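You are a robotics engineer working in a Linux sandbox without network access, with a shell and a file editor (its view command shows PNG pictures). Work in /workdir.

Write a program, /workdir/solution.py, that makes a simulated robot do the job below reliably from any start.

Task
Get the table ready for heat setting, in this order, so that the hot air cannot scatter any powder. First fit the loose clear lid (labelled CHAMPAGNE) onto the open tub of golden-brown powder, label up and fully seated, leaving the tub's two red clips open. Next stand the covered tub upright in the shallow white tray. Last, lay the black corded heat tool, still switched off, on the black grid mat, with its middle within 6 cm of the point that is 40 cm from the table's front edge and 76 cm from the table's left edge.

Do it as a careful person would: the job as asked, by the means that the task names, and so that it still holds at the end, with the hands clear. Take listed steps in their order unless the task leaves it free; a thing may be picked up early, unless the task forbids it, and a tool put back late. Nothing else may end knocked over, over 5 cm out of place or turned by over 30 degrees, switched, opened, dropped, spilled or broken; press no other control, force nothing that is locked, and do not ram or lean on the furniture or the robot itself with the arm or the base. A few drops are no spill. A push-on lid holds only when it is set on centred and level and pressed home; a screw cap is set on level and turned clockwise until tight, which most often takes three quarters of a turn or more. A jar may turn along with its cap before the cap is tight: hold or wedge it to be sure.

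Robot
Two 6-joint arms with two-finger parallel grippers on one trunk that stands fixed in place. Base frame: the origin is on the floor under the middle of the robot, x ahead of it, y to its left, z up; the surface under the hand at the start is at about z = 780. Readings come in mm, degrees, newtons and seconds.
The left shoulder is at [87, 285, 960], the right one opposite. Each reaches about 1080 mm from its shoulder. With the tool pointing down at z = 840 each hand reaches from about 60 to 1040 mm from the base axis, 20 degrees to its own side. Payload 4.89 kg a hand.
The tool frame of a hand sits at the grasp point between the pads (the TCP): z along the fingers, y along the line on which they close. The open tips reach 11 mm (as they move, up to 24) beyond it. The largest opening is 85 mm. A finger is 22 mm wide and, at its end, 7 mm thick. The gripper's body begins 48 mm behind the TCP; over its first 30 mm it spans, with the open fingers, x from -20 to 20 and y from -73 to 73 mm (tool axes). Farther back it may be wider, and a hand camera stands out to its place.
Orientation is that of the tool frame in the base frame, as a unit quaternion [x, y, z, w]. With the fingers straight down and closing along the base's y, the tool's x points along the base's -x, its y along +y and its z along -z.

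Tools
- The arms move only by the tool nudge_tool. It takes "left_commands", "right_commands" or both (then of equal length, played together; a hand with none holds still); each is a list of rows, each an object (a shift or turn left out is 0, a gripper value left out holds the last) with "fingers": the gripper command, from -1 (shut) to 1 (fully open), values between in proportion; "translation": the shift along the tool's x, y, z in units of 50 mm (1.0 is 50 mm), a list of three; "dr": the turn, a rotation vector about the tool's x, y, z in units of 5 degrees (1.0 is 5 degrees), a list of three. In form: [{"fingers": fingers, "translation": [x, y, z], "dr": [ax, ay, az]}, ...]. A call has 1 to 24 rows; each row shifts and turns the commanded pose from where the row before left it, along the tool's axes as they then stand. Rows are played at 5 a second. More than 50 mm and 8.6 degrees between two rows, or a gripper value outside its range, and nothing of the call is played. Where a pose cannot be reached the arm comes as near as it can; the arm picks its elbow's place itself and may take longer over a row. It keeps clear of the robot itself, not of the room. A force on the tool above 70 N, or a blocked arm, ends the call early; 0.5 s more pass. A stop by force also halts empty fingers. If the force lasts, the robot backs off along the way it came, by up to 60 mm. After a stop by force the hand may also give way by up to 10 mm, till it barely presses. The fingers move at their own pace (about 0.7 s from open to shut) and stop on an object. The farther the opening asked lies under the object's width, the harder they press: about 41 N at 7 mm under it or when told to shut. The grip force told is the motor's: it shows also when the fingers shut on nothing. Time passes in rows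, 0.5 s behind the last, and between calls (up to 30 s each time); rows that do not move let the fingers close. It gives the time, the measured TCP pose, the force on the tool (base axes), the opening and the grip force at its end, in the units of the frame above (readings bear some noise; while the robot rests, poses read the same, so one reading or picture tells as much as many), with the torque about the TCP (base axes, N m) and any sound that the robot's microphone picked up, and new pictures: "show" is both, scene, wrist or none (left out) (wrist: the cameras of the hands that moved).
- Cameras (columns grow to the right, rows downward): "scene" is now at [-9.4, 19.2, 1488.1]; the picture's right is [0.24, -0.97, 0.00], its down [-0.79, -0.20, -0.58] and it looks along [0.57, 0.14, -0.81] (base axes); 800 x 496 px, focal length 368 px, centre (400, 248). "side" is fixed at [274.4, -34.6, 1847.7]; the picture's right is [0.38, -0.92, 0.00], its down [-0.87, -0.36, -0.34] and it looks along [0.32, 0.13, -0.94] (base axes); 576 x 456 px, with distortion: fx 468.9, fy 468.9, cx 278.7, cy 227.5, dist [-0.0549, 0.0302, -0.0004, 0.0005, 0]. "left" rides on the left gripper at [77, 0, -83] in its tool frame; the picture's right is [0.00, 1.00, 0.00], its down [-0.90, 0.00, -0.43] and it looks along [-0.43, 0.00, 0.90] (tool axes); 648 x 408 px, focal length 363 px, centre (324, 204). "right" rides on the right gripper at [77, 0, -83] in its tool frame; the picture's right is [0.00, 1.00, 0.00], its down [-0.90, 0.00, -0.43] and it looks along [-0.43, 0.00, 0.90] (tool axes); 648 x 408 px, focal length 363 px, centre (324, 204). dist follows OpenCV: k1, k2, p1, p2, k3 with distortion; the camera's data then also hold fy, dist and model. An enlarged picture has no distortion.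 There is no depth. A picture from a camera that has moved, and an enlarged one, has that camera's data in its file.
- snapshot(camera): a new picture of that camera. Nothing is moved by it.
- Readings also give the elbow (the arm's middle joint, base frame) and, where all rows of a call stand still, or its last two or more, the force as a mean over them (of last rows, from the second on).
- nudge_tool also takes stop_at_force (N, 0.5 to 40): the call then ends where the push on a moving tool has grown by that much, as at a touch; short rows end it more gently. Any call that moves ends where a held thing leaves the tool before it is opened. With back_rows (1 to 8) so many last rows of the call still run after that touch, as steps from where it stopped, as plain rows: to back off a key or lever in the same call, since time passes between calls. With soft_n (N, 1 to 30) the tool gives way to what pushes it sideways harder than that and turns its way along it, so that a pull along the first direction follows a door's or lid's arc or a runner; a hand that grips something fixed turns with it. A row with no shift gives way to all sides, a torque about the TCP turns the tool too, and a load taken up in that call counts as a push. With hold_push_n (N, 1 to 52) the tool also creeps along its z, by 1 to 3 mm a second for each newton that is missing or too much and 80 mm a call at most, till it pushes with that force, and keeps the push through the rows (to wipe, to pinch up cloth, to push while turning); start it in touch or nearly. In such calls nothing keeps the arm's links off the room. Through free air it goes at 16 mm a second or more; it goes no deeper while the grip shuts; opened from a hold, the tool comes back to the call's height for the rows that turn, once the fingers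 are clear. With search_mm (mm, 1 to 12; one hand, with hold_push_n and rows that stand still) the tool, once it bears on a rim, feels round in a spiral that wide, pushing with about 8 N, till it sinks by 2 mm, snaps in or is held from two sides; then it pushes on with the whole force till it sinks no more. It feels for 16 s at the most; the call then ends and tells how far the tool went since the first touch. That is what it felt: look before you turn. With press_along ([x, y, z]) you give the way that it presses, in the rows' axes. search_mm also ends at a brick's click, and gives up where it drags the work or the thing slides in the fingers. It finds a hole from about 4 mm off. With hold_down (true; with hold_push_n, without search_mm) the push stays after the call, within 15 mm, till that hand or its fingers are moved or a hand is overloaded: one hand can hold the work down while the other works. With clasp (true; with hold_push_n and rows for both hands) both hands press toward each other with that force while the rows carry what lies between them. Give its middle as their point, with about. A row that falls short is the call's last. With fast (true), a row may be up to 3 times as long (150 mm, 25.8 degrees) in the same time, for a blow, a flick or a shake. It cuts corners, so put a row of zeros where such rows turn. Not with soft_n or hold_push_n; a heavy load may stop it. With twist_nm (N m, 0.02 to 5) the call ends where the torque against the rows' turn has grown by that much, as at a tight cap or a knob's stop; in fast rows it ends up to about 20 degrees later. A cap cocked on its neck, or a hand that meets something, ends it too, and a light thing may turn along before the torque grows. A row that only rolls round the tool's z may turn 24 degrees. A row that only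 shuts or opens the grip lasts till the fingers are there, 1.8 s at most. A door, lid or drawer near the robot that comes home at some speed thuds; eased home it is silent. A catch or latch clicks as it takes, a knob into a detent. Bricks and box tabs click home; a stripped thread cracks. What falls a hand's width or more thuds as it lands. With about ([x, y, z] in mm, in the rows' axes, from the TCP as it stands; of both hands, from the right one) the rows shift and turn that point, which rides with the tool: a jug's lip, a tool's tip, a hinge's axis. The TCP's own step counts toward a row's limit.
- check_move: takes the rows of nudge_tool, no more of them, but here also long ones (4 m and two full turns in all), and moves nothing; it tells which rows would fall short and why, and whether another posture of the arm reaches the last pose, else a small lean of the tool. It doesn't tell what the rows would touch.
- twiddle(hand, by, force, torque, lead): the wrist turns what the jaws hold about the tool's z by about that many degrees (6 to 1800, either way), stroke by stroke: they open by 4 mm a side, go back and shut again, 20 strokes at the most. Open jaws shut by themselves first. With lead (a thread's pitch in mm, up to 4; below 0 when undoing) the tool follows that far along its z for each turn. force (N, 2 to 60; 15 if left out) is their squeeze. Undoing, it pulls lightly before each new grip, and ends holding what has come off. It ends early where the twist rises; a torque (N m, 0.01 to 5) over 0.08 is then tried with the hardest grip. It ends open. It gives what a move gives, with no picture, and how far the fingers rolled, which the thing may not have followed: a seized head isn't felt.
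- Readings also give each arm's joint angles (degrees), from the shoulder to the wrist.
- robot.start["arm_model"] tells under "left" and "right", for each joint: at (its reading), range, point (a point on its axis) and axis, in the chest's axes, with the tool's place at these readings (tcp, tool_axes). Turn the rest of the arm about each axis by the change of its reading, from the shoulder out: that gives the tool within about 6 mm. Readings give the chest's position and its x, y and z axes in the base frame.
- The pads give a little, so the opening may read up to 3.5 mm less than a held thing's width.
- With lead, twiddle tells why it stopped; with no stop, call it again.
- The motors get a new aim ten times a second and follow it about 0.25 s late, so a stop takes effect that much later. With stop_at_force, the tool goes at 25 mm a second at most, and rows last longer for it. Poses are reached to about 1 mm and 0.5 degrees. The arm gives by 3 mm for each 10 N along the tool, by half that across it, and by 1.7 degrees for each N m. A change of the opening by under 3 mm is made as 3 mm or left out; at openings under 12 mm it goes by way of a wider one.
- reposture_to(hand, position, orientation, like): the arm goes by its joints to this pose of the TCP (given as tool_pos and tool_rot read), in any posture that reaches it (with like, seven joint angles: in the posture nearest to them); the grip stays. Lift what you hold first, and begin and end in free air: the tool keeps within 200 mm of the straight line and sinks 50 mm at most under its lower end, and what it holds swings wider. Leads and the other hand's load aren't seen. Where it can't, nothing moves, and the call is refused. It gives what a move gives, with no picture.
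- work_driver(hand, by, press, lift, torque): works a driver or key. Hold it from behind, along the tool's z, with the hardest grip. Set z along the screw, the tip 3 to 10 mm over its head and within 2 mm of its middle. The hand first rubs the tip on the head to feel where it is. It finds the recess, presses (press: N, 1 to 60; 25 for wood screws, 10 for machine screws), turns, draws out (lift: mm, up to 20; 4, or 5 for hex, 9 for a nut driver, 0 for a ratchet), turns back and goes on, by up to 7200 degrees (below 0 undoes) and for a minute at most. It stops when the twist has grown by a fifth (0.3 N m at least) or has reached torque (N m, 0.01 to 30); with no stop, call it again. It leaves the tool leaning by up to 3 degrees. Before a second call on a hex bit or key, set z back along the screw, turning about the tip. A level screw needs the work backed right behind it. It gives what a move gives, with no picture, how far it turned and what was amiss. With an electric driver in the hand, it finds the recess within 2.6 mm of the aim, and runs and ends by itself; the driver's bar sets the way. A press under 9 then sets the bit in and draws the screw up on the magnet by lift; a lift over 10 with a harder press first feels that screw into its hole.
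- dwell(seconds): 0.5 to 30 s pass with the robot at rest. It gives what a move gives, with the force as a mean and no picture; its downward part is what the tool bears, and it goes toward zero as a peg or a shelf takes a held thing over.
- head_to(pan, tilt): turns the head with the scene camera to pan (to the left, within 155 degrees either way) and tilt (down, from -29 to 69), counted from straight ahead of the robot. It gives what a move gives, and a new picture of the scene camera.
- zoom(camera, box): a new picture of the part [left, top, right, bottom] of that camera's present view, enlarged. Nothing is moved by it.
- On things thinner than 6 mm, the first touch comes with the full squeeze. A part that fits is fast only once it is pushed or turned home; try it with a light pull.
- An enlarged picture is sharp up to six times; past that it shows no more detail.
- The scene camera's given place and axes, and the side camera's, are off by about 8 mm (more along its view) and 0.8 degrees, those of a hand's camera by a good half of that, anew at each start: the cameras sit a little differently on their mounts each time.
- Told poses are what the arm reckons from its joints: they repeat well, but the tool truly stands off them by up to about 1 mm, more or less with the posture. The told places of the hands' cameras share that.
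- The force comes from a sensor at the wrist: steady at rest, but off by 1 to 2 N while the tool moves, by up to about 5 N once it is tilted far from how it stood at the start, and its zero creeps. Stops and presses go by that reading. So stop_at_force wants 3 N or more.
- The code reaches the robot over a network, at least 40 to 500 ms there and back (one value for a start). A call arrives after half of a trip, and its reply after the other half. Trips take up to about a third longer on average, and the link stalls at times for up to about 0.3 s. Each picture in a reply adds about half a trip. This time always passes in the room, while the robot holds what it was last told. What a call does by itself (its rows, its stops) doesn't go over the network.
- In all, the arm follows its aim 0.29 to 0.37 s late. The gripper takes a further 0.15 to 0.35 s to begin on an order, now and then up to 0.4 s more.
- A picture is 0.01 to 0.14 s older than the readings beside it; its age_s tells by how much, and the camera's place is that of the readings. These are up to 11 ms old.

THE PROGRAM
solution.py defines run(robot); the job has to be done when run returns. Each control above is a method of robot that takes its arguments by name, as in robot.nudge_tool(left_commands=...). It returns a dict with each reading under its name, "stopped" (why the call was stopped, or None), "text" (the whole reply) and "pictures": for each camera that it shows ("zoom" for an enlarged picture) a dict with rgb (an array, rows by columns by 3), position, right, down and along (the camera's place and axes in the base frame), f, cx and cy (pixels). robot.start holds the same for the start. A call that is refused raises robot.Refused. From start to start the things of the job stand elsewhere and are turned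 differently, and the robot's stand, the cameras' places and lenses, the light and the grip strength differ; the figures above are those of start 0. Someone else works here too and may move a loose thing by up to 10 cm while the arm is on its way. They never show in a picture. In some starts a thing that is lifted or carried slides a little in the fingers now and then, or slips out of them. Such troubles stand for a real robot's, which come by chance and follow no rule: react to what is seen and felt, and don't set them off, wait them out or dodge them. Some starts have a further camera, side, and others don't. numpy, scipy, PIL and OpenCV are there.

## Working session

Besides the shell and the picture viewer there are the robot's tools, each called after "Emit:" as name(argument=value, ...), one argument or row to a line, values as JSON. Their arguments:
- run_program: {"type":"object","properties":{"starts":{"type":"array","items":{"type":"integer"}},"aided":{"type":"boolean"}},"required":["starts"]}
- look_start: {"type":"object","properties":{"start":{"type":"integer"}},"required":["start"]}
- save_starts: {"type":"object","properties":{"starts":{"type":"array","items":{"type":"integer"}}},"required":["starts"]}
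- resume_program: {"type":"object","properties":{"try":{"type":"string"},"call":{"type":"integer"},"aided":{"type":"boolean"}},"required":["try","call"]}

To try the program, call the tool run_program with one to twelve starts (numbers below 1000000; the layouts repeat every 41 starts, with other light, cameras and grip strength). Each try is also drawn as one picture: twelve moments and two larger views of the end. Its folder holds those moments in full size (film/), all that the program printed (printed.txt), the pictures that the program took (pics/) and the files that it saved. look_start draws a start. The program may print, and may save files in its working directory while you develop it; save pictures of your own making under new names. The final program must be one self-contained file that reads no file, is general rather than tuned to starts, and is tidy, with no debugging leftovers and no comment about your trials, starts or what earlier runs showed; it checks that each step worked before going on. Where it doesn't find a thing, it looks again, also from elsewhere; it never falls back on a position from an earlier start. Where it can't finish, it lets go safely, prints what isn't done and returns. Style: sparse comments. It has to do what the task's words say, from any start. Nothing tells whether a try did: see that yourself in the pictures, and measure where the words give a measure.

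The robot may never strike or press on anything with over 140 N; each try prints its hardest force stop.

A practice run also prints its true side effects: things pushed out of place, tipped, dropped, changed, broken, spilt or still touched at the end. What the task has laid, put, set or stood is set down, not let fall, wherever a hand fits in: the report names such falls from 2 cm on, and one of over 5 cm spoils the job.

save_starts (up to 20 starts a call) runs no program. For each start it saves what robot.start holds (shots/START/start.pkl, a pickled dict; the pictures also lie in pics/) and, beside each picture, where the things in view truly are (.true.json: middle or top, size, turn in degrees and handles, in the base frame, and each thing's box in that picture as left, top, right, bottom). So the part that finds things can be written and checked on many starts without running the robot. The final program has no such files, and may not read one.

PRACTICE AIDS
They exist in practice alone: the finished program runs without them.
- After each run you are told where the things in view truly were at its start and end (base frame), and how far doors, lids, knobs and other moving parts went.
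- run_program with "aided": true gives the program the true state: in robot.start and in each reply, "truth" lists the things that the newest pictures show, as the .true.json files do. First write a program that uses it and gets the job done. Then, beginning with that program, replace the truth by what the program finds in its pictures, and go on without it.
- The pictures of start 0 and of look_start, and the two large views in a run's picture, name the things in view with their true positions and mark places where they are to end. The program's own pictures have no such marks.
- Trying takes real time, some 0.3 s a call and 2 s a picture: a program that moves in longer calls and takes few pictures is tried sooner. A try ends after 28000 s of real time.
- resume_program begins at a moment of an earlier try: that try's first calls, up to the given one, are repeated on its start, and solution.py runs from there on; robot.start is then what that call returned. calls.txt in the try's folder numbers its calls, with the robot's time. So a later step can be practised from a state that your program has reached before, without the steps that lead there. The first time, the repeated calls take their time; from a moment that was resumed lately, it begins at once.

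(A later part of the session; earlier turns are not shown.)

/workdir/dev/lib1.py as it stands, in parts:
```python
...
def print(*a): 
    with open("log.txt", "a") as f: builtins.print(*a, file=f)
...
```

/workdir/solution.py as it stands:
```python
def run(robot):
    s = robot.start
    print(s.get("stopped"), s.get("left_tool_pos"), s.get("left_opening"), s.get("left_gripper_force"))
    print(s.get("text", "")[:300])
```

Emit:
resume_program(
  try="020_start4103",
  call=128,
)

```text
start 4103: the program ran to its end; ended at 206 s after 0 calls; force stops 0; side effects: none; picture: runs/025_start4103/film.png
truly, at the start (base frame, mm): champagne powder tub middle [955.0, 132.0, 807.0], turned -68.0 degrees; powder catch tray middle [488.0, 235.0, 791.0], turned 135.0 degrees; heat tool middle [579.0, -472.0, 805.0], turned 94.0 degrees; glass mat top [740.0, 245.0, 786.0], turned -90.0 degrees; dandelion seed stamp middle [718.0, 406.0, 788.0], turned -90.0 degrees; big dandelion stamp middle [729.0, 419.0, 788.0], turned -90.0 degrees; powder spoon middle [650.0, -185.0, 787.0], turned 82.0 degrees; second dandelion stamp middle [730.0, 438.0, 788.0], turned -90.0 degrees; puffball stamp middle [783.0, 432.0, 788.0], turned -90.0 degrees; thank you stamp middle [700.0, 469.0, 788.0], turned -90.0 degrees; love stamp middle [718.0, 477.0, 788.0], turned -90.0 degrees; clear stamp sheet middle [758.0, 467.0, 786.0], turned -66.0 degrees; flower mug sticker middle [842.0, 368.0, 788.0], turned -90.0 degrees; hello stamp middle [739.0, 491.0, 788.0], turned -90.0 degrees; wish stamp middle [776.0, 501.0, 788.0], turned -90.0 degrees; floral paper panel middle [869.0, 383.0, 787.0], its own corners [[797.0, 424.0, 786.0], [809.0, 325.0, 786.0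], [942.0, 341.0, 787.0], [930.0, 440.0, 787.0]], 100% lying open
truly, at the end (base frame, mm): champagne powder tub middle [748.0, 239.0, 807.0], turned -69.0 degrees; powder catch tray middle [488.0, 235.0, 791.0], turned 135.0 degrees; heat tool middle [579.0, -472.0, 805.0], turned 94.0 degrees; glass mat top [740.0, 245.0, 786.0], turned -90.0 degrees; champagne tub lid middle [520.0, -1.0, 786.0], turned -67.0 degrees; right clip middle [767.0, 190.0, 816.0], turned to 96.0 degrees (shut 0.0, open 95.0); left clip middle [730.0, 287.0, 822.0], turned to 62.0 degrees (shut 0.0, open 95.0); powder spoon middle [650.0, -185.0, 787.0], turned 82.0 degrees; heat tool switch middle [579.0, -469.0, 835.0], slid to 0.0 (shut 0.0, open 8.0); black birthday card middle [931.0, 220.0, 786.0], its own corners [[881.0, 238.0, 786.0], [924.0, 168.0, 786.0], [980.0, 202.0, 786.0], [937.0, 272.0, 786.0]], 100% lying open; clear ink lid middle [845.0, -185.0, 793.0], turned -86.0 degrees; clear ink pad middle [845.0, -185.0, 787.0], turned -86.0 degrees; flower mug sticker middle [842.0, 368.0, 788.0], turned -90.0 degrees; green dandelion panel middle [871.0, 381.0, 787.0], its own corners [[811.0, 415.0, 787.0], [817.0, 338.0, 787.0], [931.0, 347.0, 787.0], [925.0, 424.0, 787.0]], 100% lying open; floral paper panel middle [869.0, 383.0, 787.0], its own corners [[797.0, 424.0, 786.0], [809.0, 325.0, 786.0], [942.0, 341.0, 787.0], [930.0, 440.0, 787.0]], 100% lying open; clear stamp sheet middle [758.0, 467.0, 786.0], turned -66.0 degrees
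truly, parts that move: right clip turns from 0 (shut) to 95 (open) degrees: 96 at the start, 96 to 96 on the way, 96 at the end; left clip turns from 0 (shut) to 95 (open) degrees: 62 at the start, 62 to 62 on the way, 62 at the end; heat tool switch slides from 0 (shut) to 8 (open) mm: 0 at the start, 0 to 0 on the way, 0 at the end
None [604.5, 77.9, 834.6] 68.4 0.1
time: 205.7
left_tool_pos: [604.5, 77.9, 834.6]
left_tool_rot: [-0.221, 0.975, 0.002, 0.0]
left_ft_force: [0.2, -0.3, -0.7]
left_moment: [0.06, 0.04, 0.01]
left_opening: 68.4
left_gripper_force: 0.1
left_joint angles: [20.2, 31.7, 0.0, 97.0, 128.6, 90.2, 45.7]
left_elbow: [267.2, 337.0, 1322.0]
righ
```

```bash
cd /workdir && cp solution_final.py solution.py && cmp solution.py runs/020_start4103/solution.py && echo restored && wc -l solution.py
```

```text
restored
846 solution.py
```

Emit:
run_program(
  starts=[4141,4143,4146,4150,4153,4157,4160,4164,4167,4172,4176,4179],
)

```text
start 4141: the program ran to its end; ended at 257 s after 126 calls; force stops 0; side effects: none; picture: runs/026_start4141/film.png
truly, at the start (base frame, mm): champagne powder tub middle [871.0, 128.0, 807.0], turned -154.0 degrees; powder catch tray middle [488.0, 383.0, 791.0], turned 116.0 degrees; heat tool middle [522.0, -269.0, 805.0], turned -117.0 degrees; glass mat top [740.0, 245.0, 786.0], turned -90.0 degrees; heat tool switch middle [521.0, -272.0, 835.0], slid to 0.0 (shut 0.0, open 8.0); champagne tub lid middle [520.0, 0.0, 786.0], turned -65.0 degrees; powder spoon middle [650.0, -185.0, 787.0], turned 82.0 degrees; thank you stamp middle [700.0, 469.0, 788.0], turned -90.0 degrees; love stamp middle [718.0, 477.0, 788.0], turned -90.0 degrees; big dandelion stamp middle [729.0, 419.0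, 788.0], turned -90.0 degrees; second dandelion stamp middle [730.0, 438.0, 788.0], turned -90.0 degrees; hello stamp middle [739.0, 491.0, 788.0], turned -90.0 degrees; clear stamp sheet middle [758.0, 467.0, 786.0], turned -66.0 degrees; blank black card middle [665.0, 585.0, 780.0], its own corners [[630.0, 624.0, 780.0], [634.0, 542.0, 780.0], [700.0, 546.0, 780.0], [696.0, 628.0, 780.0]], 100% lying open; wish stamp middle [776.0, 501.0, 788.0], turned -90.0 degrees; sage ink lid middle [770.0, 585.0, 793.0], turned -85.0 degrees
truly, at the end (base frame, mm): champagne powder tub middle [488.0, 382.0, 805.0], turned -153.0 degrees; powder catch tray middle [488.0, 383.0, 791.0], turned 116.0 degrees; heat tool middle [744.0, 244.0, 811.0], turned -80.0 degrees; glass mat top [740.0, 245.0, 786.0], turned -90.0 degrees; kraft gift tag middle [660.0, 815.0, 780.0], its own corners [[635.0, 841.0, 780.0], [640.0, 771.0, 780.0], [686.0, 775.0, 780.0], [681.0, 844.0, 780.0]], 100% lying open; blank cream card middle [665.0, 700.0, 780.0], its own corners [[635.0, 747.0, 780.0], [629.0, 657.0, 780.0], [695.0, 653.0, 780.0], [701.0, 742.0, 780.0]], 100% lying open; white gift tag middle [660.0, 925.0, 780.0], its own corners [[640.0, 955.0, 780.0], [634.0, 885.0, 780.0], [679.0, 881.0, 780.0], [686.0, 951.0, 780.0]], 100% lying open; fine brush middle [635.0, -360.0, 785.0], turned -88.0 degrees; blank black card middle [665.0, 585.0, 780.0], its own corners [[630.0, 624.0, 780.0], [634.0, 542.0, 780.0], [700.0, 546.0, 780.0], [696.0, 628.0, 780.0]], 100% lying open
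truly, parts that move: heat tool switch slides from 0 (shut) to 8 (open) mm: 0 at the start, 0 to 0 on the way, 0 at the end; right clip turns from 0 (shut) to 95 (open) degrees: 96 at the start, 96 to 96 on the way, 96 at the end; left clip turns from 0 (shut) to 95 (open) degrees: 62 at the start, 62 to 63 on the way, 63 at the end; buttons tub left clip turns from 0 (shut) to 95 (open) degrees: -0 at the start, -0 to -0 on the way, -0 at the end; spare tub left clip turns from 0 (shut) to 95 (open) degrees: -0 at the start, -0 to -0 on the way, -0 at the end
Done.

start 4143: the program ran to its end; ended at 231 s after 128 calls; force stops 0; side effects: none; picture: runs/026_start4143/film.png
truly, at the start (base frame, mm): champagne powder tub middle [729.0, 179.0, 807.0], turned 64.0 degrees; powder catch tray middle [541.0, 496.0, 791.0], turned -3.0 degrees; heat tool middle [910.0, -479.0, 805.0], turned 17.0 degrees; glass mat top [790.0, 245.0, 786.0], turned -90.0 degrees; powder spoon middle [700.0, -185.0, 787.0], turned 82.0 degrees; fine brush middle [685.0, -360.0, 785.0], turned -88.0 degrees; thank you stamp middle [750.0, 469.0, 788.0], turned -90.0 degrees; love stamp middle [768.0, 477.0, 788.0], turned -90.0 degrees; big dandelion stamp middle [779.0, 419.0, 788.0], turned -90.0 degrees; second dandelion stamp middle [780.0, 438.0, 788.0], turned -90.0 degrees; blank black card middle [715.0, 585.0, 780.0], its own corners [[680.0, 624.0, 780.0], [684.0, 542.0, 780.0], [750.0, 546.0, 780.0], [746.0, 628.0, 780.0]], 100% lying open; champagne tub lid middle [570.0, 0.0, 786.0], turned -65.0 degrees; right clip middle [752.0, 226.0, 816.0], turned to 96.0 degrees (shut 0.0, open 95.0); clear stamp sheet middle [808.0, 467.0, 786.0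], turned -66.0 degrees; wish stamp middle [826.0, 501.0, 788.0], turned -90.0 degrees; left clip middle [707.0, 133.0, 822.0], turned to 62.0 degrees (shut 0.0, open 95.0)
truly, at the end (base frame, mm): champagne powder tub middle [541.0, 497.0, 805.0], turned 87.0 degrees; powder catch tray middle [541.0, 496.0, 791.0], turned -3.0 degrees; heat tool middle [794.0, 242.0, 811.0], turned -75.0 degrees; glass mat top [790.0, 245.0, 786.0], turned -90.0 degrees; right clip middle [544.0, 549.0, 814.0], turned to 96.0 degrees (shut 0.0, open 95.0); champagne tub lid middle [541.0, 497.0, 823.0], turned -93.0 degrees; kraft gift tag middle [710.0, 815.0, 780.0], its own corners [[685.0, 841.0, 780.0], [690.0, 771.0, 780.0], [736.0, 775.0, 780.0], [731.0, 844.0, 780.0]], 100% lying open; blank cream card middle [715.0, 700.0, 780.0], its own corners [[685.0, 747.0, 780.0], [679.0, 657.0, 780.0], [745.0, 653.0, 780.0], [751.0, 742.0, 780.0]], 100% lying open
truly, parts that move: right clip turns from 0 (shut) to 95 (open) degrees: 96 at the start, 96 to 96 on the way, 96 at the end; left clip turns from 0 (shut) to 95 (open) degrees: 62 at the start, 62 to 63.5 on the way, 63.5 at the end; heat tool switch slides from 0 (shut) to 8 (open) mm: 0 at the start, 0 to 0 on the way, 0 at the end; stamp cleaner spray trigger turns from 0 (shut) to 20 (open) degrees: -0 at the start, -0 to -0 on the way, -0 at the end; spare tub left clip turns from 0 (shut) to 95 (open) degrees: -0 at the start, -0 to -0 on the way, -0 at the end; buttons tub left clip turns from 0 (shut) to 95 (open) degrees: -0 at the start, -0 to -0 on the way, -0 at the end
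Done.

start 4146: the program ran to its end; ended at 243 s after 125 calls; force stops 0; side effects: none; picture: runs/026_start4146/film.png
truly, at the start (base frame, mm): champagne powder tub middle [784.0, 35.0, 807.0], turned -156.0 degrees; powder catch tray middle [474.0, 381.0, 791.0], turned -36.0 degrees; heat tool middle [843.0, -354.0, 805.0], turned -8.0 degrees; glass mat top [790.0, 295.0, 786.0], turned -90.0 degrees; thank you stamp middle [750.0, 519.0, 788.0], turned -90.0 degrees; big dandelion stamp middle [779.0, 469.0, 788.0], turned -90.0 degrees; second dandelion stamp middle [780.0, 488.0, 788.0], turned -90.0 degrees; love stamp middle [768.0, 527.0, 788.0], turned -90.0 degrees; powder spoon middle [700.0, -135.0, 787.0], turned 82.0 degrees; clear stamp sheet middle [808.0, 517.0, 786.0], turned -66.0 degrees; champagne tub lid middle [570.0, 50.0, 786.0], turned -65.0 degrees; right clip middle [736.0, 14.0, 816.0], turned to 96.0 degrees (shut 0.0, open 95.0); fine brush middle [685.0, -310.0, 785.0], turned -88.0 degrees; blank black card middle [715.0, 635.0, 780.0], its own corners [[680.0, 674.0, 780.0], [684.0, 592.0, 780.0], [750.0, 596.0, 780.0], [746.0, 678.0, 780.0]], 100% lying open; flower mug sticker middle [892.0, 418.0, 788.0], turned -90.0 degrees; sage ink lid middle [820.0, 635.0, 793.0], turned -85.0 degrees
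truly, at the end (base frame, mm): champagne powder tub middle [476.0, 380.0, 805.0], turned -125.0 degrees; powder catch tray middle [474.0, 381.0, 791.0], turned -36.0 degrees; heat tool middle [801.0, 290.0, 811.0], turned -73.0 degrees; glass mat top [790.0, 295.0, 786.0], turned -90.0 degrees; blank cream card middle [715.0, 750.0, 780.0], its own corners [[685.0, 797.0, 780.0], [679.0, 707.0, 780.0], [745.0, 703.0, 780.0], [751.0, 792.0, 780.0]], 100% lying open; kraft gift tag middle [710.0, 865.0, 780.0], its own corners [[685.0, 891.0, 780.0], [690.0, 821.0, 780.0], [736.0, 825.0, 780.0], [731.0, 894.0, 780.0]], 100% lying open
truly, parts that move: right clip turns from 0 (shut) to 95 (open) degrees: 96 at the start, 96 to 96 on the way, 96 at the end; left clip turns from 0 (shut) to 95 (open) degrees: 62 at the start, 62 to 63.9 on the way, 63.9 at the end; heat tool switch slides from 0 (shut) to 8 (open) mm: 0 at the start, 0 to 0 on the way, 0 at the end; stamp cleaner spray trigger turns from 0 (shut) to 20 (open) degrees: -0 at the start, -0 to -0 on the way, -0 at the end; buttons tub left clip turns from 0 (shut) to 95 (open) degrees: -0 at the start, -0 to -0 on the way, -0 at the end
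Done.

start 4150: the program ran to its end; ended at 285 s after 139 calls; force stops 0; side effects: none; picture: runs/026_start4150/film.png
truly, at the start (base frame, mm): champagne powder tub middle [1032.0, 137.0, 807.0], turned 121.0 degrees; powder catch tray middle [570.0, 527.0, 791.0], turned 121.0 degrees; heat tool middle [769.0, -225.0, 805.0], turned 91.0 degrees; glass mat top [790.0, 245.0, 786.0], turned -90.0 degrees; heat tool switch middle [769.0, -222.0, 835.0], slid to 0.0 (shut 0.0, open 8.0); powder spoon middle [700.0, -185.0, 787.0], turned 82.0 degrees; champagne tub lid middle [570.0, 0.0, 786.0], turned -65.0 degrees; fine brush middle [685.0, -360.0, 785.0], turned -88.0 degrees; clear ink lid middle [895.0, -185.0, 793.0], turned -86.0 degrees; clear ink pad middle [895.0, -185.0, 787.0], turned -86.0 degrees; long acrylic block middle [885.0, -290.0, 789.0], turned -87.0 degrees; birthday stamp middle [885.0, -290.0, 781.0], turned 93.0 degrees; heat tool cord middle [932.0, -359.0, 797.0]; square acrylic block middle [965.0, -290.0, 786.0], turned -96.0 degrees; black ink lid middle [995.0, -185.0, 793.0], turned -93.0 degrees; big dandelion stamp middle [779.0, 419.0, 788.0], turned -90.0 degrees
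truly, at the end (base frame, mm): champagne powder tub middle [569.0, 525.0, 805.0], turned 30.0 degrees; powder catch tray middle [570.0, 527.0, 791.0], turned 121.0 degrees; heat tool middle [786.0, 234.0, 811.0], turned -68.0 degrees; glass mat top [790.0, 245.0, 786.0], turned -90.0 degrees; champagne tub lid middle [569.0, 525.0, 823.0], turned -150.0 degrees; left clip middle [524.0, 500.0, 820.0], turned to 65.2 degrees (shut 0.0, open 95.0); right clip middle [614.0, 552.0, 814.0], turned to 96.0 degrees (shut 0.0, open 95.0); kraft gift tag middle [710.0, 815.0, 780.0], its own corners [[685.0, 841.0, 780.0], [690.0, 771.0, 780.0], [736.0, 775.0, 780.0], [731.0, 844.0, 780.0]], 100% lying open; blank cream card middle [715.0, 700.0, 780.0], its own corners [[685.0, 747.0, 780.0], [679.0, 657.0, 780.0], [745.0, 653.0, 780.0], [751.0, 742.0, 780.0]], 100% lying open
truly, parts that move: heat tool switch slides from 0 (shut) to 8 (open) mm: 0 at the start, 0 to 0 on the way, 0 at the end; right clip turns from 0 (shut) to 95 (open) degrees: 96 at the start, 96 to 96 on the way, 96 at the end; left clip turns from 0 (shut) to 95 (open) degrees: 62 at the start, 62 to 65.2 on the way, 65.2 at the end; buttons tub left clip turns from 0 (shut) to 95 (open) degrees: -0 at the start, -0 to -0 on the way, -0 at the end; spare tub left clip turns from 0 (shut) to 95 (open) degrees: -0 at the start, -0 to -0 on the way, -0 at the end; buttons tub right clip turns from 0 (shut) to 95 (open) degrees: -0 at the start, -0 to -0 on the way, -0 at the end; spare tub right clip turns from 0 (shut) to 95 (open) degrees: -0 at the start, -0 to -0 on the way, -0 at the end
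Done.

start 4153: the program ran to its end; ended at 343 s after 184 calls; force stops 0; side effects: none; picture: runs/026_start4153/film.png
truly, at the start (base frame, mm): champagne powder tub middle [623.0, 140.0, 807.0], turned -138.0 degrees; powder catch tray middle [416.0, 443.0, 791.0], turned -139.0 degrees; heat tool middle [456.0, -170.0, 805.0], turned 81.0 degrees; glass mat top [690.0, 295.0, 786.0], turned -90.0 degrees; big dandelion stamp middle [679.0, 469.0, 788.0], turned -90.0 degrees; second dandelion stamp middle [680.0, 488.0, 788.0], turned -90.0 degrees; thank you stamp middle [650.0, 519.0, 788.0], turned -90.0 degrees; love stamp middle [668.0, 527.0, 788.0], turned -90.0 degrees; left clip middle [661.0, 174.0, 822.0], turned to 62.0 degrees (shut 0.0, open 95.0); puffball stamp middle [733.0, 482.0, 788.0], turned -90.0 degrees; clear stamp sheet middle [708.0, 517.0, 786.0], turned -66.0 degrees; hello stamp middle [689.0, 541.0, 788.0], turned -90.0 degrees; flower mug sticker middle [792.0, 418.0, 788.0], turned -90.0 degrees; heat tool switch middle [457.0, -167.0, 835.0], slid to 0.0 (shut 0.0, open 8.0); wish stamp middle [726.0, 551.0, 788.0], turned -90.0 degrees; champagne tub lid middle [470.0, 50.0, 786.0], turned -65.0 degrees
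truly, at the end (base frame, mm): champagne powder tub middle [415.0, 441.0, 805.0], turned -50.0 degrees; powder catch tray middle [416.0, 443.0, 791.0], turned -139.0 degrees; heat tool middle [697.0, 288.0, 811.0], turned -73.0 degrees; glass mat top [690.0, 295.0, 786.0], turned -90.0 degrees; blank cream card middle [615.0, 750.0, 780.0], its own corners [[585.0, 797.0, 780.0], [579.0, 707.0, 780.0], [645.0, 703.0, 780.0], [651.0, 792.0, 780.0]], 100% lying open; kraft gift tag middle [610.0, 865.0, 780.0], its own corners [[585.0, 891.0, 780.0], [590.0, 821.0, 780.0], [636.0, 825.0, 780.0], [631.0, 894.0, 780.0]], 100% lying open; blank black card middle [615.0, 635.0, 780.0], its own corners [[580.0, 674.0, 780.0], [584.0, 592.0, 780.0], [650.0, 596.0, 780.0], [646.0, 678.0, 780.0]], 100% lying open; left clip middle [381.0, 481.0, 816.0], turned to 84.1 degrees (shut 0.0, open 95.0); thanks wood stamp middle [705.0, 860.0, 793.0], turned -84.0 degrees; coral ink lid middle [720.0, 750.0, 793.0], turned -94.0 degrees; coral ink pad middle [720.0, 750.0, 787.0], turned -94.0 degrees; fine brush middle [585.0, -310.0, 785.0], turned -88.0 degrees; champagne tub lid middle [415.0, 441.0, 823.0], turned -50.0 degrees
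truly, parts that move: left clip turns from 0 (shut) to 95 (open) degrees: 62 at the start, 62 to 84.1 on the way, 84.1 at the end; heat tool switch slides from 0 (shut) to 8 (open) mm: 0 at the start, 0 to 0 on the way, 0 at the end; right clip turns from 0 (shut) to 95 (open) degrees: 96 at the start, 96 to 96 on the way, 96 at the end; buttons tub left clip turns from 0 (shut) to 95 (open) degrees: -0 at the start, -0 to -0 on the way, -0 at the end
Done.

start 4157: the program ran to its end; ended at 263 s after 127 calls; force stops 0; side effects: none; picture: runs/026_start4157/film.png
truly, at the start (base frame, mm): champagne powder tub middle [746.0, 169.0, 807.0], turned 10.0 degrees; powder catch tray middle [383.0, 490.0, 791.0], turned 66.0 degrees; heat tool middle [767.0, -414.0, 805.0], turned 54.0 degrees; glass mat top [690.0, 295.0, 786.0], turned -90.0 degrees; big dandelion stamp middle [679.0, 469.0, 788.0], turned -90.0 degrees; second dandelion stamp middle [680.0, 488.0, 788.0], turned -90.0 degrees; thank you stamp middle [650.0, 519.0, 788.0], turned -90.0 degrees; love stamp middle [668.0, 527.0, 788.0], turned -90.0 degrees; clear stamp sheet middle [708.0, 517.0, 786.0], turned -66.0 degrees; powder spoon middle [600.0, -135.0, 787.0], turned 82.0 degrees; wish stamp middle [726.0, 551.0, 788.0], turned -90.0 degrees; flower mug sticker middle [792.0, 418.0, 788.0], turned -90.0 degrees; floral paper panel middle [819.0, 433.0, 787.0], its own corners [[747.0, 475.0, 786.0], [759.0, 375.0, 786.0], [891.0, 391.0, 787.0], [879.0, 491.0, 787.0]], 100% lying open; green dandelion panel middle [821.0, 431.0, 787.0], its own corners [[761.0, 465.0, 787.0], [767.0, 389.0, 787.0], [880.0, 397.0, 787.0], [875.0, 474.0, 787.0]], 100% lying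 open; fine brush middle [585.0, -310.0, 785.0], turned -88.0 degrees; sage ink lid middle [720.0, 635.0, 793.0], turned -85.0 degrees
truly, at the end (base frame, mm): champagne powder tub middle [383.0, 492.0, 805.0], turned 158.0 degrees; powder catch tray middle [383.0, 490.0, 791.0], turned 66.0 degrees; heat tool middle [688.0, 292.0, 811.0], turned -74.0 degrees; glass mat top [690.0, 295.0, 786.0], turned -90.0 degrees; blank cream card middle [615.0, 750.0, 780.0], its own corners [[585.0, 797.0, 780.0], [579.0, 707.0, 780.0], [645.0, 703.0, 780.0], [651.0, 793.0, 780.0]], 100% lying open; kraft gift tag middle [610.0, 865.0, 780.0], its own corners [[585.0, 891.0, 780.0], [590.0, 821.0, 780.0], [636.0, 825.0, 780.0], [631.0, 895.0, 780.0]], 100% lying open; blank black card middle [615.0, 635.0, 780.0], its own corners [[580.0, 674.0, 780.0], [584.0, 592.0, 780.0], [650.0, 596.0, 780.0], [646.0, 678.0, 780.0]], 100% lying open; champagne tub lid middle [383.0, 492.0, 823.0], turned -23.0 degrees; right clip middle [335.0, 512.0, 814.0], turned to 96.0 degrees (shut 0.0, open 95.0); white gift tag middle [610.0, 975.0, 780.0], its own corners [[590.0, 1005.0, 780.0], [583.0, 935.0, 780.0], [629.0, 931.0, 780.0], [635.0, 1001.0, 780.0]], 100% lying open; left clip middle [430.0, 472.0, 820.0], turned to 63.3 degrees (shut 0.0, open 95.0); thanks wood stamp middle [705.0, 860.0, 793.0], turned -84.0 degrees; coral ink lid middle [720.0, 750.0, 793.0], turned -94.0 degrees; coral ink pad middle [720.0, 750.0, 787.0], turned -94.0 degrees; fine brush middle [585.0, -310.0, 785.0], turned -88.0 degrees
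truly, parts that move: left clip turns from 0 (shut) to 95 (open) degrees: 62 at the start, 62 to 63.3 on the way, 63.3 at the end; right clip turns from 0 (shut) to 95 (open) degrees: 96 at the start, 96 to 96 on the way, 96 at the end; buttons tub left clip turns from 0 (shut) to 95 (open) degrees: -0 at the start, -0 to -0 on the way, -0 at the end; spare tub left clip turns from 0 (shut) to 95 (open) degrees: -0 at the start, -0 to -0 on the way, -0 at the end; heat tool switch slides from 0 (shut) to 8 (open) mm: 0 at the start, 0 to 0 on the way, 0 at the end; stamp cleaner spray trigger turns from 0 (shut) to 20 (open) degrees: -0 at the start, -0 to -0 on the way, -0 at the end
Done.

start 4160: the program ran to its end; ended at 274 s after 152 calls; force stops 0; side effects: none; picture: runs/026_start4160/film.png
truly, at the start (base frame, mm): champagne powder tub middle [880.0, 60.0, 807.0], turned -117.0 degrees; powder catch tray middle [444.0, 421.0, 791.0], turned 26.0 degrees; heat tool middle [747.0, -243.0, 805.0], turned 90.0 degrees; glass mat top [740.0, 295.0, 786.0], turned -90.0 degrees; powder spoon middle [650.0, -135.0, 787.0], turned 82.0 degrees; thank you stamp middle [700.0, 519.0, 788.0], turned -90.0 degrees; love stamp middle [718.0, 527.0, 788.0], turned -90.0 degrees; big dandelion stamp middle [729.0, 469.0, 788.0], turned -90.0 degrees; second dandelion stamp middle [730.0, 488.0, 788.0], turned -90.0 degrees; heat tool switch middle [747.0, -240.0, 835.0], slid to 0.0 (shut 0.0, open 8.0); clear stamp sheet middle [758.0, 517.0, 786.0], turned -66.0 degrees; champagne tub lid middle [520.0, 50.0, 786.0], turned -65.0 degrees; wish stamp middle [776.0, 551.0, 788.0], turned -90.0 degrees; fine brush middle [635.0,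 -310.0, 785.0], turned -88.0 degrees; blank black card middle [665.0, 635.0, 780.0], its own corners [[630.0, 674.0, 780.0], [634.0, 592.0, 780.0], [700.0, 596.0, 780.0], [696.0, 678.0, 780.0]], 100% lying open; sage ink lid middle [770.0, 635.0, 793.0], turned -85.0 degrees
truly, at the end (base frame, mm): champagne powder tub middle [443.0, 421.0, 805.0], turned -65.0 degrees; powder catch tray middle [444.0, 421.0, 791.0], turned 26.0 degrees; heat tool middle [746.0, 291.0, 811.0], turned -69.0 degrees; glass mat top [740.0, 295.0, 786.0], turned -90.0 degrees; blank cream card middle [665.0, 750.0, 780.0], its own corners [[635.0, 797.0, 780.0], [629.0, 707.0, 780.0], [695.0, 703.0, 780.0], [701.0, 792.0, 780.0]], 100% lying open; kraft gift tag middle [660.0, 865.0, 780.0], its own corners [[635.0, 891.0, 780.0], [640.0, 821.0, 780.0], [686.0, 825.0, 780.0], [681.0, 894.0, 780.0]], 100% lying open; left clip middle [421.0, 467.0, 820.0], turned to 62.0 degrees (shut 0.0, open 95.0); blank black card middle [665.0, 635.0, 780.0], its own corners [[630.0, 674.0, 780.0], [634.0, 592.0, 780.0], [700.0, 596.0, 780.0], [696.0, 678.0, 780.0]], 100% lying open; white gift tag middle [660.0, 975.0, 780.0], its own corners [[640.0, 1005.0, 780.0], [634.0, 935.0, 780.0], [679.0, 931.0, 780.0], [686.0, 1001.0, 780.0]], 100% lying open
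truly, parts that move: heat tool switch slides from 0 (shut) to 8 (open) mm: 0 at the start, 0 to 0 on the way, 0 at the end; right clip turns from 0 (shut) to 95 (open) degrees: 96 at the start, 96 to 96 on the way, 96 at the end; left clip turns from 0 (shut) to 95 (open) degrees: 62 at the start, 62 to 62 on the way, 62 at the end; spare tub left clip turns from 0 (shut) to 95 (open) degrees: -0 at the start, -0 to -0 on the way, -0 at the end; buttons tub left clip turns from 0 (shut) to 95 (open) degrees: -0 at the start, -0 to -0 on the way, -0 at the end
Done.

start 4164: the program ran to its end; ended at 316 s after 148 calls; force stops 0; side effects: none; picture: runs/026_start4164/film.png
truly, at the start (base frame, mm): champagne powder tub middle [681.0, 47.0, 807.0], turned -65.0 degrees; powder catch tray middle [475.0, 381.0, 791.0], turned 63.0 degrees; heat tool middle [836.0, -508.0, 805.0], turned -78.0 degrees; glass mat top [740.0, 245.0, 786.0], turned -90.0 degrees; fine brush middle [635.0, -360.0, 785.0], turned -88.0 degrees; powder spoon middle [650.0, -185.0, 787.0], turned 82.0 degrees; long acrylic block middle [835.0, -290.0, 789.0], turned -87.0 degrees; birthday stamp middle [835.0, -290.0, 781.0], turned 93.0 degrees; clear ink lid middle [845.0, -185.0, 793.0], turned -86.0 degrees; clear ink pad middle [845.0, -185.0, 787.0], turned -86.0 degrees; heat tool switch middle [837.0, -511.0, 835.0], slid to 0.0 (shut 0.0, open 8.0); square acrylic block middle [915.0, -290.0, 786.0], turned -96.0 degrees; right clip middle [703.0, -1.0, 816.0], turned to 96.0 degrees (shut 0.0, open 95.0); black ink lid middle [945.0, -185.0, 793.0], turned -93.0 degrees; black ink pad middle [945.0, -185.0, 787.0], turned -93.0 degrees; left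 clip middle [660.0, 93.0, 822.0], turned to 62.0 degrees (shut 0.0, open 95.0)
truly, at the end (base frame, mm): champagne powder tub middle [477.0, 382.0, 805.0], turned 152.0 degrees; powder catch tray middle [475.0, 381.0, 791.0], turned 63.0 degrees; heat tool middle [747.0, 242.0, 811.0], turned -76.0 degrees; glass mat top [740.0, 245.0, 786.0], turned -90.0 degrees; kraft gift tag middle [660.0, 815.0, 780.0], its own corners [[635.0, 841.0, 780.0], [640.0, 771.0, 780.0], [686.0, 775.0, 780.0], [681.0, 844.0, 780.0]], 100% lying open; blank cream card middle [665.0, 700.0, 780.0], its own corners [[635.0, 747.0, 780.0], [629.0, 657.0, 780.0], [695.0, 653.0, 780.0], [701.0, 742.0, 780.0]], 100% lying open; white gift tag middle [660.0, 925.0, 780.0], its own corners [[640.0, 955.0, 780.0], [634.0, 885.0, 780.0], [679.0, 881.0, 780.0], [686.0, 951.0, 780.0]], 100% lying open; fine brush middle [635.0, -360.0, 785.0], turned -88.0 degrees
truly, parts that move: heat tool switch slides from 0 (shut) to 8 (open) mm: 0 at the start, 0 to 0 on the way, 0 at the end; right clip turns from 0 (shut) to 95 (open) degrees: 96 at the start, 96 to 96.1 on the way, 96.1 at the end; left clip turns from 0 (shut) to 95 (open) degrees: 62 at the start, 62 to 62.8 on the way, 62.8 at the end; stamp cleaner spray trigger turns from 0 (shut) to 20 (open) degrees: -0 at the start, -0 to -0 on the way, -0 at the end; spare tub left clip turns from 0 (shut) to 95 (open) degrees: -0 at the start, -0 to -0 on the way, -0 at the end; buttons tub left clip turns from 0 (shut) to 95 (open) degrees: -0 at the start, -0 to -0 on the way, -0 at the end
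Done.

start 4167: the program ran to its end; ended at 258 s after 140 calls; force stops 0; side effects: none; picture: runs/026_start4167/film.png
truly, at the start (base frame, mm): champagne powder tub middle [983.0, 16.0, 807.0], turned -4.0 degrees; powder catch tray middle [414.0, 154.0, 791.0], turned -67.0 degrees; heat tool middle [842.0, -524.0, 805.0], turned 24.0 degrees; glass mat top [740.0, 195.0, 786.0], turned -90.0 degrees; fine brush middle [635.0, -410.0, 785.0], turned -88.0 degrees; long acrylic block middle [835.0, -340.0, 789.0], turned -87.0 degrees; birthday stamp middle [835.0, -340.0, 781.0], turned 93.0 degrees; powder spoon middle [650.0, -235.0, 787.0], turned 82.0 degrees; big dandelion stamp middle [729.0, 369.0, 788.0], turned -90.0 degrees; thank you stamp middle [700.0, 419.0, 788.0], turned -90.0 degrees; second dandelion stamp middle [730.0, 388.0, 788.0], turned -90.0 degrees; love stamp middle [718.0, 427.0, 788.0], turned -90.0 degrees; clear ink lid middle [845.0, -235.0, 793.0], turned -86.0 degrees; clear ink pad middle [845.0, -235.0, 787.0], turned -86.0 degrees; clear stamp sheet middle [758.0, 417.0, 786.0], turned -66.0 degrees; square acrylic block middle [915.0, -340.0, 786.0], turned -96.0 degrees
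truly, at the end (base frame, mm): champagne powder tub middle [416.0, 152.0, 805.0], turned 24.0 degrees; powder catch tray middle [414.0, 154.0, 791.0], turned -67.0 degrees; heat tool middle [745.0, 198.0, 811.0], turned -71.0 degrees; glass mat top [740.0, 195.0, 786.0], turned -90.0 degrees; kraft gift tag middle [660.0, 765.0, 780.0], its own corners [[635.0, 791.0, 780.0], [640.0, 721.0, 780.0], [686.0, 725.0, 780.0], [681.0, 794.0, 780.0]], 100% lying open; fine brush middle [635.0, -410.0, 785.0], turned -88.0 degrees; white gift tag middle [660.0, 875.0, 780.0], its own corners [[640.0, 905.0, 780.0], [634.0, 835.0, 780.0], [679.0, 831.0, 780.0], [686.0, 901.0, 780.0]], 100% lying open; blank cream card middle [665.0, 650.0, 780.0], its own corners [[635.0, 697.0, 780.0], [629.0, 607.0, 780.0], [695.0, 603.0, 780.0], [701.0, 692.0, 780.0]], 100% lying open
truly, parts that move: left clip turns from 0 (shut) to 95 (open) degrees: 62 at the start, 62 to 67.7 on the way, 67.7 at the end; right clip turns from 0 (shut) to 95 (open) degrees: 96 at the start, 96 to 96 on the way, 96 at the end; buttons tub left clip turns from 0 (shut) to 95 (open) degrees: -0 at the start, -0 to -0 on the way, -0 at the end; spare tub left clip turns from 0 (shut) to 95 (open) degrees: -0 at the start, -0 to -0 on the way, -0 at the end; buttons tub right clip turns from 0 (shut) to 95 (open) degrees: -0 at the start, -0 to -0 on the way, -0 at the end; spare tub right clip turns from 0 (shut) to 95 (open) degrees: -0 at the start, -0 to -0 on the way, -0 at the end; stamp cleaner spray trigger turns from 0 (shut) to 20 (open) degrees: -0 at the start, -0 to -0 on the way, -0 at the end; heat tool switch slides from 0 (shut) to 8 (open) mm: 0 at the start, 0 to 0 on the way, 0 at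 the end
Done.

start 4172: the program ran to its end; ended at 324 s after 138 calls; force stops 0; side effects: none; picture: runs/026_start4172/film.png
truly, at the start (base frame, mm): champagne powder tub middle [924.0, 109.0, 807.0], turned -99.0 degrees; powder catch tray middle [393.0, 237.0, 791.0], turned -145.0 degrees; heat tool middle [740.0, -508.0, 805.0], turned -64.0 degrees; glass mat top [690.0, 245.0, 786.0], turned -90.0 degrees; powder spoon middle [600.0, -185.0, 787.0], turned 82.0 degrees; champagne tub lid middle [470.0, 0.0, 786.0], turned -65.0 degrees; big dandelion stamp middle [679.0, 419.0, 788.0], turned -90.0 degrees; fine brush middle [585.0, -360.0, 785.0], turned -88.0 degrees; second dandelion stamp middle [680.0, 438.0, 788.0], turned -90.0 degrees; clear ink lid middle [795.0, -185.0, 793.0], turned -86.0 degrees; thank you stamp middle [650.0, 469.0, 788.0], turned -90.0 degrees; clear ink pad middle [795.0, -185.0, 787.0], turned -86.0 degrees; love stamp middle [668.0, 477.0, 788.0], turned -90.0 degrees; flower mug sticker middle [792.0, 368.0, 788.0], turned -90.0 degrees; clear stamp sheet middle [708.0, 467.0, 786.0], turned -66.0 degrees; long acrylic block middle [785.0, -290.0, 789.0], turned -87.0 degrees
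truly, at the end (base frame, mm): champagne powder tub middle [393.0, 238.0, 805.0], turned -56.0 degrees; powder catch tray middle [393.0, 237.0, 791.0], turned -145.0 degrees; heat tool middle [686.0, 254.0, 811.0], turned -75.0 degrees; glass mat top [690.0, 245.0, 786.0], turned -90.0 degrees; kraft gift tag middle [610.0, 815.0, 780.0], its own corners [[585.0, 841.0, 780.0], [590.0, 771.0, 780.0], [636.0, 775.0, 780.0], [631.0, 845.0, 780.0]], 100% lying open; blank cream card middle [615.0, 700.0, 780.0], its own corners [[585.0, 747.0, 780.0], [579.0, 657.0, 780.0], [645.0, 653.0, 780.0], [651.0, 743.0, 780.0]], 100% lying open; white gift tag middle [610.0, 925.0, 780.0], its own corners [[590.0, 955.0, 780.0], [583.0, 885.0, 780.0], [629.0, 881.0, 780.0], [635.0, 951.0, 780.0]], 100% lying open; fine brush middle [585.0, -360.0, 785.0], turned -88.0 degrees; thanks wood stamp middle [705.0, 810.0, 793.0], turned -84.0 degrees; blank black card middle [615.0, 585.0, 780.0], its own corners [[580.0, 624.0, 780.0], [584.0, 542.0, 780.0], [650.0, 546.0, 780.0], [646.0, 628.0, 780.0]], 100% lying open; coral ink lid middle [720.0, 700.0, 793.0], turned -94.0 degrees; handmade wood stamp middle [710.0, 900.0, 793.0], turned -98.0 degrees; coral ink pad middle [720.0, 700.0, 787.0], turned -94.0 degrees
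truly, parts that move: heat tool switch slides from 0 (shut) to 8 (open) mm: 0 at the start, 0 to 0 on the way, 0 at the end; right clip turns from 0 (shut) to 95 (open) degrees: 96 at the start, 96 to 96 on the way, 96 at the end; left clip turns from 0 (shut) to 95 (open) degrees: 62 at the start, 62 to 66.4 on the way, 66.4 at the end; buttons tub left clip turns from 0 (shut) to 95 (open) degrees: -0 at the start, -0 to -0 on the way, -0 at the end; spare tub left clip turns from 0 (shut) to 95 (open) degrees: -0 at the start, -0 to -0 on the way, -0 at the end; buttons tub right clip turns from 0 (shut) to 95 (open) degrees: -0 at the start, -0 to -0 on the way, -0 at the end; stamp cleaner spray trigger turns from 0 (shut) to 20 (open) degrees: -0 at the start, -0 to -0 on the way, -0 at the end
Done.

start 4176: the program ran to its end; ended at 254 s after 125 calls; force stops 0; side effects: none; picture: runs/026_start4176/film.png
truly, at the start (base frame, mm): champagne powder tub middle [730.0, 373.0, 807.0], turned -58.0 degrees; powder catch tray middle [467.0, 384.0, 791.0], turned 81.0 degrees; heat tool middle [819.0, -439.0, 805.0], turned 99.0 degrees; glass mat top [740.0, 295.0, 786.0], turned -90.0 degrees; left clip middle [703.0, 416.0, 822.0], turned to 62.0 degrees (shut 0.0, open 95.0); right clip middle [758.0, 328.0, 816.0], turned to 96.0 degrees (shut 0.0, open 95.0); dandelion seed stamp middle [718.0, 456.0, 788.0], turned -90.0 degrees; big dandelion stamp middle [729.0, 469.0, 788.0], turned -90.0 degrees; thank you stamp middle [700.0, 519.0, 788.0], turned -90.0 degrees; second dandelion stamp middle [730.0, 488.0, 788.0], turned -90.0 degrees; love stamp middle [718.0, 527.0, 788.0], turned -90.0 degrees; clear stamp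 sheet middle [758.0, 517.0, 786.0], turned -66.0 degrees; hello stamp middle [739.0, 541.0, 788.0], turned -90.0 degrees; wish stamp middle [776.0, 551.0, 788.0], turned -90.0 degrees; flower mug sticker middle [842.0, 418.0, 788.0], turned -90.0 degrees; powder spoon middle [650.0, -135.0, 787.0], turned 82.0 degrees
truly, at the end (base frame, mm): champagne powder tub middle [468.0, 384.0, 805.0], turned -10.0 degrees; powder catch tray middle [467.0, 384.0, 791.0], turned 81.0 degrees; heat tool middle [742.0, 295.0, 811.0], turned -75.0 degrees; glass mat top [740.0, 295.0, 786.0], turned -90.0 degrees; blank cream card middle [665.0, 750.0, 780.0], its own corners [[635.0, 797.0, 780.0], [629.0, 707.0, 780.0], [695.0, 703.0, 780.0], [701.0, 792.0, 780.0]], 100% lying open; kraft gift tag middle [660.0, 865.0, 780.0], its own corners [[635.0, 891.0, 780.0], [640.0, 821.0, 780.0], [686.0, 825.0, 780.0], [681.0, 894.0, 780.0]], 100% lying open; blank black card middle [665.0, 635.0, 780.0], its own corners [[630.0, 674.0, 780.0], [634.0, 592.0, 780.0], [700.0, 596.0, 780.0], [696.0, 678.0, 780.0]], 100% lying open; white gift tag middle [660.0, 975.0, 780.0], its own corners [[640.0, 1005.0, 780.0], [634.0, 935.0, 780.0], [679.0, 931.0, 780.0], [686.0, 1001.0, 780.0]], 100% lying open
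truly, parts that move: left clip turns from 0 (shut) to 95 (open) degrees: 62 at the start, 62 to 65.1 on the way, 65.1 at the end; right clip turns from 0 (shut) to 95 (open) degrees: 96 at the start, 96 to 96 on the way, 96 at the end; heat tool switch slides from 0 (shut) to 8 (open) mm: 0 at the start, 0 to 0 on the way, 0 at the end; stamp cleaner spray trigger turns from 0 (shut) to 20 (open) degrees: -0 at the start, -0 to -0 on the way, -0 at the end; buttons tub left clip turns from 0 (shut) to 95 (open) degrees: -0 at the start, -0 to -0 on the way, -0 at the end
Done.

start 4179: the program ran to its end; ended at 239 s after 111 calls; force stops 0; side effects: none; picture: runs/026_start4179/film.png
truly, at the start (base frame, mm): champagne powder tub middle [787.0, 98.0, 807.0], turned 155.0 degrees; powder catch tray middle [496.0, 371.0, 791.0], turned 79.0 degrees; heat tool middle [499.0, -219.0, 805.0], turned -144.0 degrees; glass mat top [740.0, 245.0, 786.0], turned -90.0 degrees; heat tool switch middle [497.0, -220.0, 835.0], slid to 0.0 (shut 0.0, open 8.0); powder spoon middle [650.0, -185.0, 787.0], turned 82.0 degrees; champagne tub lid middle [520.0, 0.0, 786.0], turned -65.0 degrees; thank you stamp middle [700.0, 469.0, 788.0], turned -90.0 degrees; big dandelion stamp middle [729.0, 419.0, 788.0], turned -90.0 degrees; second dandelion stamp middle [730.0, 438.0, 788.0], turned -90.0 degrees; right clip middle [739.0, 120.0, 816.0], turned to 96.0 degrees (shut 0.0, open 95.0); clear stamp sheet middle [758.0, 467.0, 786.0], turned -66.0 degrees; fine brush middle [635.0, -360.0, 786.0], turned -88.0 degrees; blank black card middle [665.0, 585.0, 780.0], its own corners [[630.0, 624.0, 780.0], [634.0, 542.0, 780.0], [700.0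, 546.0, 780.0], [696.0, 628.0, 780.0]], 100% lying open; flower mug sticker middle [842.0, 368.0, 788.0], turned -90.0 degrees; clear ink lid middle [845.0, -185.0, 793.0], turned -86.0 degrees
truly, at the end (base frame, mm): champagne powder tub middle [495.0, 371.0, 805.0], turned 169.0 degrees; powder catch tray middle [496.0, 371.0, 791.0], turned 79.0 degrees; heat tool middle [740.0, 250.0, 811.0], turned -76.0 degrees; glass mat top [740.0, 245.0, 786.0], turned -90.0 degrees; kraft gift tag middle [660.0, 815.0, 780.0], its own corners [[635.0, 841.0, 780.0], [640.0, 771.0, 780.0], [686.0, 775.0, 780.0], [681.0, 844.0, 780.0]], 100% lying open; blank cream card middle [665.0, 700.0, 780.0], its own corners [[635.0, 747.0, 780.0], [629.0, 657.0, 780.0], [695.0, 653.0, 780.0], [701.0, 742.0, 780.0]], 100% lying open; white gift tag middle [660.0, 925.0, 780.0], its own corners [[640.0, 955.0, 780.0], [634.0, 885.0, 780.0], [679.0, 881.0, 780.0], [686.0, 951.0, 780.0]], 100% lying open; fine brush middle [635.0, -360.0, 785.0], turned -88.0 degrees; blank black card middle [665.0, 585.0, 780.0], its own corners [[630.0, 624.0, 780.0], [634.0, 542.0, 780.0], [700.0, 546.0, 780.0], [696.0, 628.0, 780.0]], 100% lying open
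truly, parts that move: heat tool switch slides from 0 (shut) to 8 (open) mm: 0 at the start, 0 to 0 on the way, 0 at the end; right clip turns from 0 (shut) to 95 (open) degrees: 96 at the start, 96 to 96 on the way, 96 at the end; left clip turns from 0 (shut) to 95 (open) degrees: 62 at the start, 62 to 64.7 on the way, 64.7 at the end; buttons tub left clip turns from 0 (shut) to 95 (open) degrees: -0 at the start, -0 to -0 on the way, -0 at the end
Done.
```

```bash
cd /workdir && python3 - <<'EOF'
import glob,os,cv2,numpy as np
def tile(p,t,w=400,h=252):
    im=cv2.resize(cv2.imread(p),(w,h),interpolation=cv2.INTER_AREA); cv2.putText(im,t,(4,16),0,0.55,(0,0,0),3); cv2.putText(im,t,(4,16),0,0.55,(0,255,255),1); return im
def sheet(ts,c):
    while len(ts)%c: ts.append(np.zeros_like(ts[0]))
    return np.vstack([np.hstack(ts[i:i+c]) for i in range(0,len(ts),c)])
A=[];B=[]
for d in sorted(glob.glob('runs/026_*')):
    s=''.join({'nudge_tool':'n','snapshot':'S','zoom':'z','head_to':'H'}.get(l.split()[3],'?') for l in open(d+'/calls.txt'))
    print(d[-4:],s)
    ps=sorted(glob.glob(d+'/pics/*.png')); z=[p for p in ps if 'zoom' in p][-1]
    A.append(tile(z,d[-4:],266,168)); B.append(tile(ps[-1],d[-4:],266,168))
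cv2.imwrite('v/final2.png',sheet(A+B,6))
for n in (4153,4160,4164):
    ps=[p for p in sorted(glob.glob(f'runs/026_start{n}/pics/*.png')) if 34<=int(os.path.basename(p)[:3]) and 'zoom' not in p]
    cv2.imwrite(f'v/s{n}.png',sheet([tile(p,os.path.basename(p)[:3],230,145) for p in ps],7))
EOF
```

```text
4141 nnHSSnSzzzznnSnSznSnnSnnSnnSznSnnSnnSznnSnnnnnSnSnnnnSnnnnnnnnSnSznSnSnnnSnSnnnnSnnnnnSznSnnSnnnSnnnnnnnnnnSnnnSnnnnnnnnnnnnSn
4143 nnHSSnSzzzznSnSznSnnSnnSnnSznSnnSnnSznnSnnnSnSnnnnSnnnnnnnnnnSnSznSnSnnnnSnSnnnSnnnnnSznSnnSnSnnSnnnnnnnnnnnnnSnnSnnnnnnnnnnnnSn
4146 nnHSSnSzzzznSnSznSnnSnnSnnSznSnnSnnSznnSnnnSnSnnnnSnnnnnnnnSnSznSnSnnnnSnSnnnnSnnnnnSznSnnSnnSnnnnnnnnnnnnnSnnSnnnnnnnnnnnnSn
4150 nnHSSnSzzzznSnSznSnnSnnSnnSznSnnSnnnnnnnnnnSnnSnnSznnSnnnnSnSnnnnSnnnnnnnnSnSznSnSnnnSnSnnnSnnnnnSznSnnSnnSnnnnnnnnnnnnnnSnnSnnnnnnnnnnnnSn
4153 nnHSSnSzzzznSnSznSnnSnnSnnSznSnnSnnSznnSnnnnnSnSnnnnSnnnnnnnnnnnSnSznSnnnnSnSnnnnnnnnSnnSnnSznnSnnnnnnSznSnnSnnSznnSnnnSnSnnnnSnnnnnnnnSnSznSnSnnnSnSnnnSnnnnnSznSnnSnnnSnnnnnnnnnnnnSnn
4157 nnHSSnSzzzzznSnSznSnnSnnSnnSznSnnSnnSznnSnnnSnSnnnnSnnnnnnnnnSnSznSnSnnnnSnSnnnnSnnnnnSznSnnSnnSnnnnnnnnnnnnnSnnSnnnnnnnnnnnnSn
4160 nnHSSnSzzzznSnSznSnnSnnSnnSznSnnSnnnnnnnnnSnSnnSnnSznnSnnnnnSnSnnnnSnnnnnnnnSnSznSnSnnnSnSnnnSnnnnnSznSnnSnnSnnnnnnnnnnnnnSnnSnnnnnnnnSnnSnnnnnnnnnnnnSn
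4164 nnHSSnSzzzznSnSznSnnSnnSnnSznSnnSnnSznnSnnnSnSnnnnSnnnnnnnnnSnSznSnSnnnSnSnnnSnnnnnnSznSnSnnnnSnSnnnnSnnnnnSznSnnSnnSnnnnnnnnnnnnnSnnSnnnnnnnnnnnnSn
4167 nnHSSnSzzzznSnSznSnnSnnSnnSznSnnSnnnnnnnnnnSnnSnnSznnSnnnSnSnnnnSnnnnnnnnnSnSznSnSnnnnnSnSnnnSnnnnnSznSnnSnnSnnnnnnnnnnnnnSnnSnnnnnnnnnnnnSn
4172 nnHSSnSzzzznSnSznSnnSnnSnnSznSnnSnnnnnnnnnnSnnSnnSznnSnnnSnSnnnnSnnnnnnnnnSnSznSnSnnnSnSnnnSnnnnnSznSnnSnnSnnnnnnnnnnnnnSnnSnnnnnnnnnnnnSn
4176 nnHSSnSzzzznSnSznSnnSnnSnnSznSnnSnnSznnSnnnSnSnnnnSnnnnnnnnSnSznSnSnnnnSnSnnnSnnnnnSznSnnSnnSnnnnnnnnnnnnnSnnSnnnnnnnnnnnnSnn
4179 nnHSSnSzzzznSnSznSnnSnnSnnSznSnnSnnSznnSnnnSnSnnnnSnnnnnnnnnnSnSznSnSnnnSnSnnnSnnnnnSznSnnSnnnnnSnnnnnnnnnnnnSn
```

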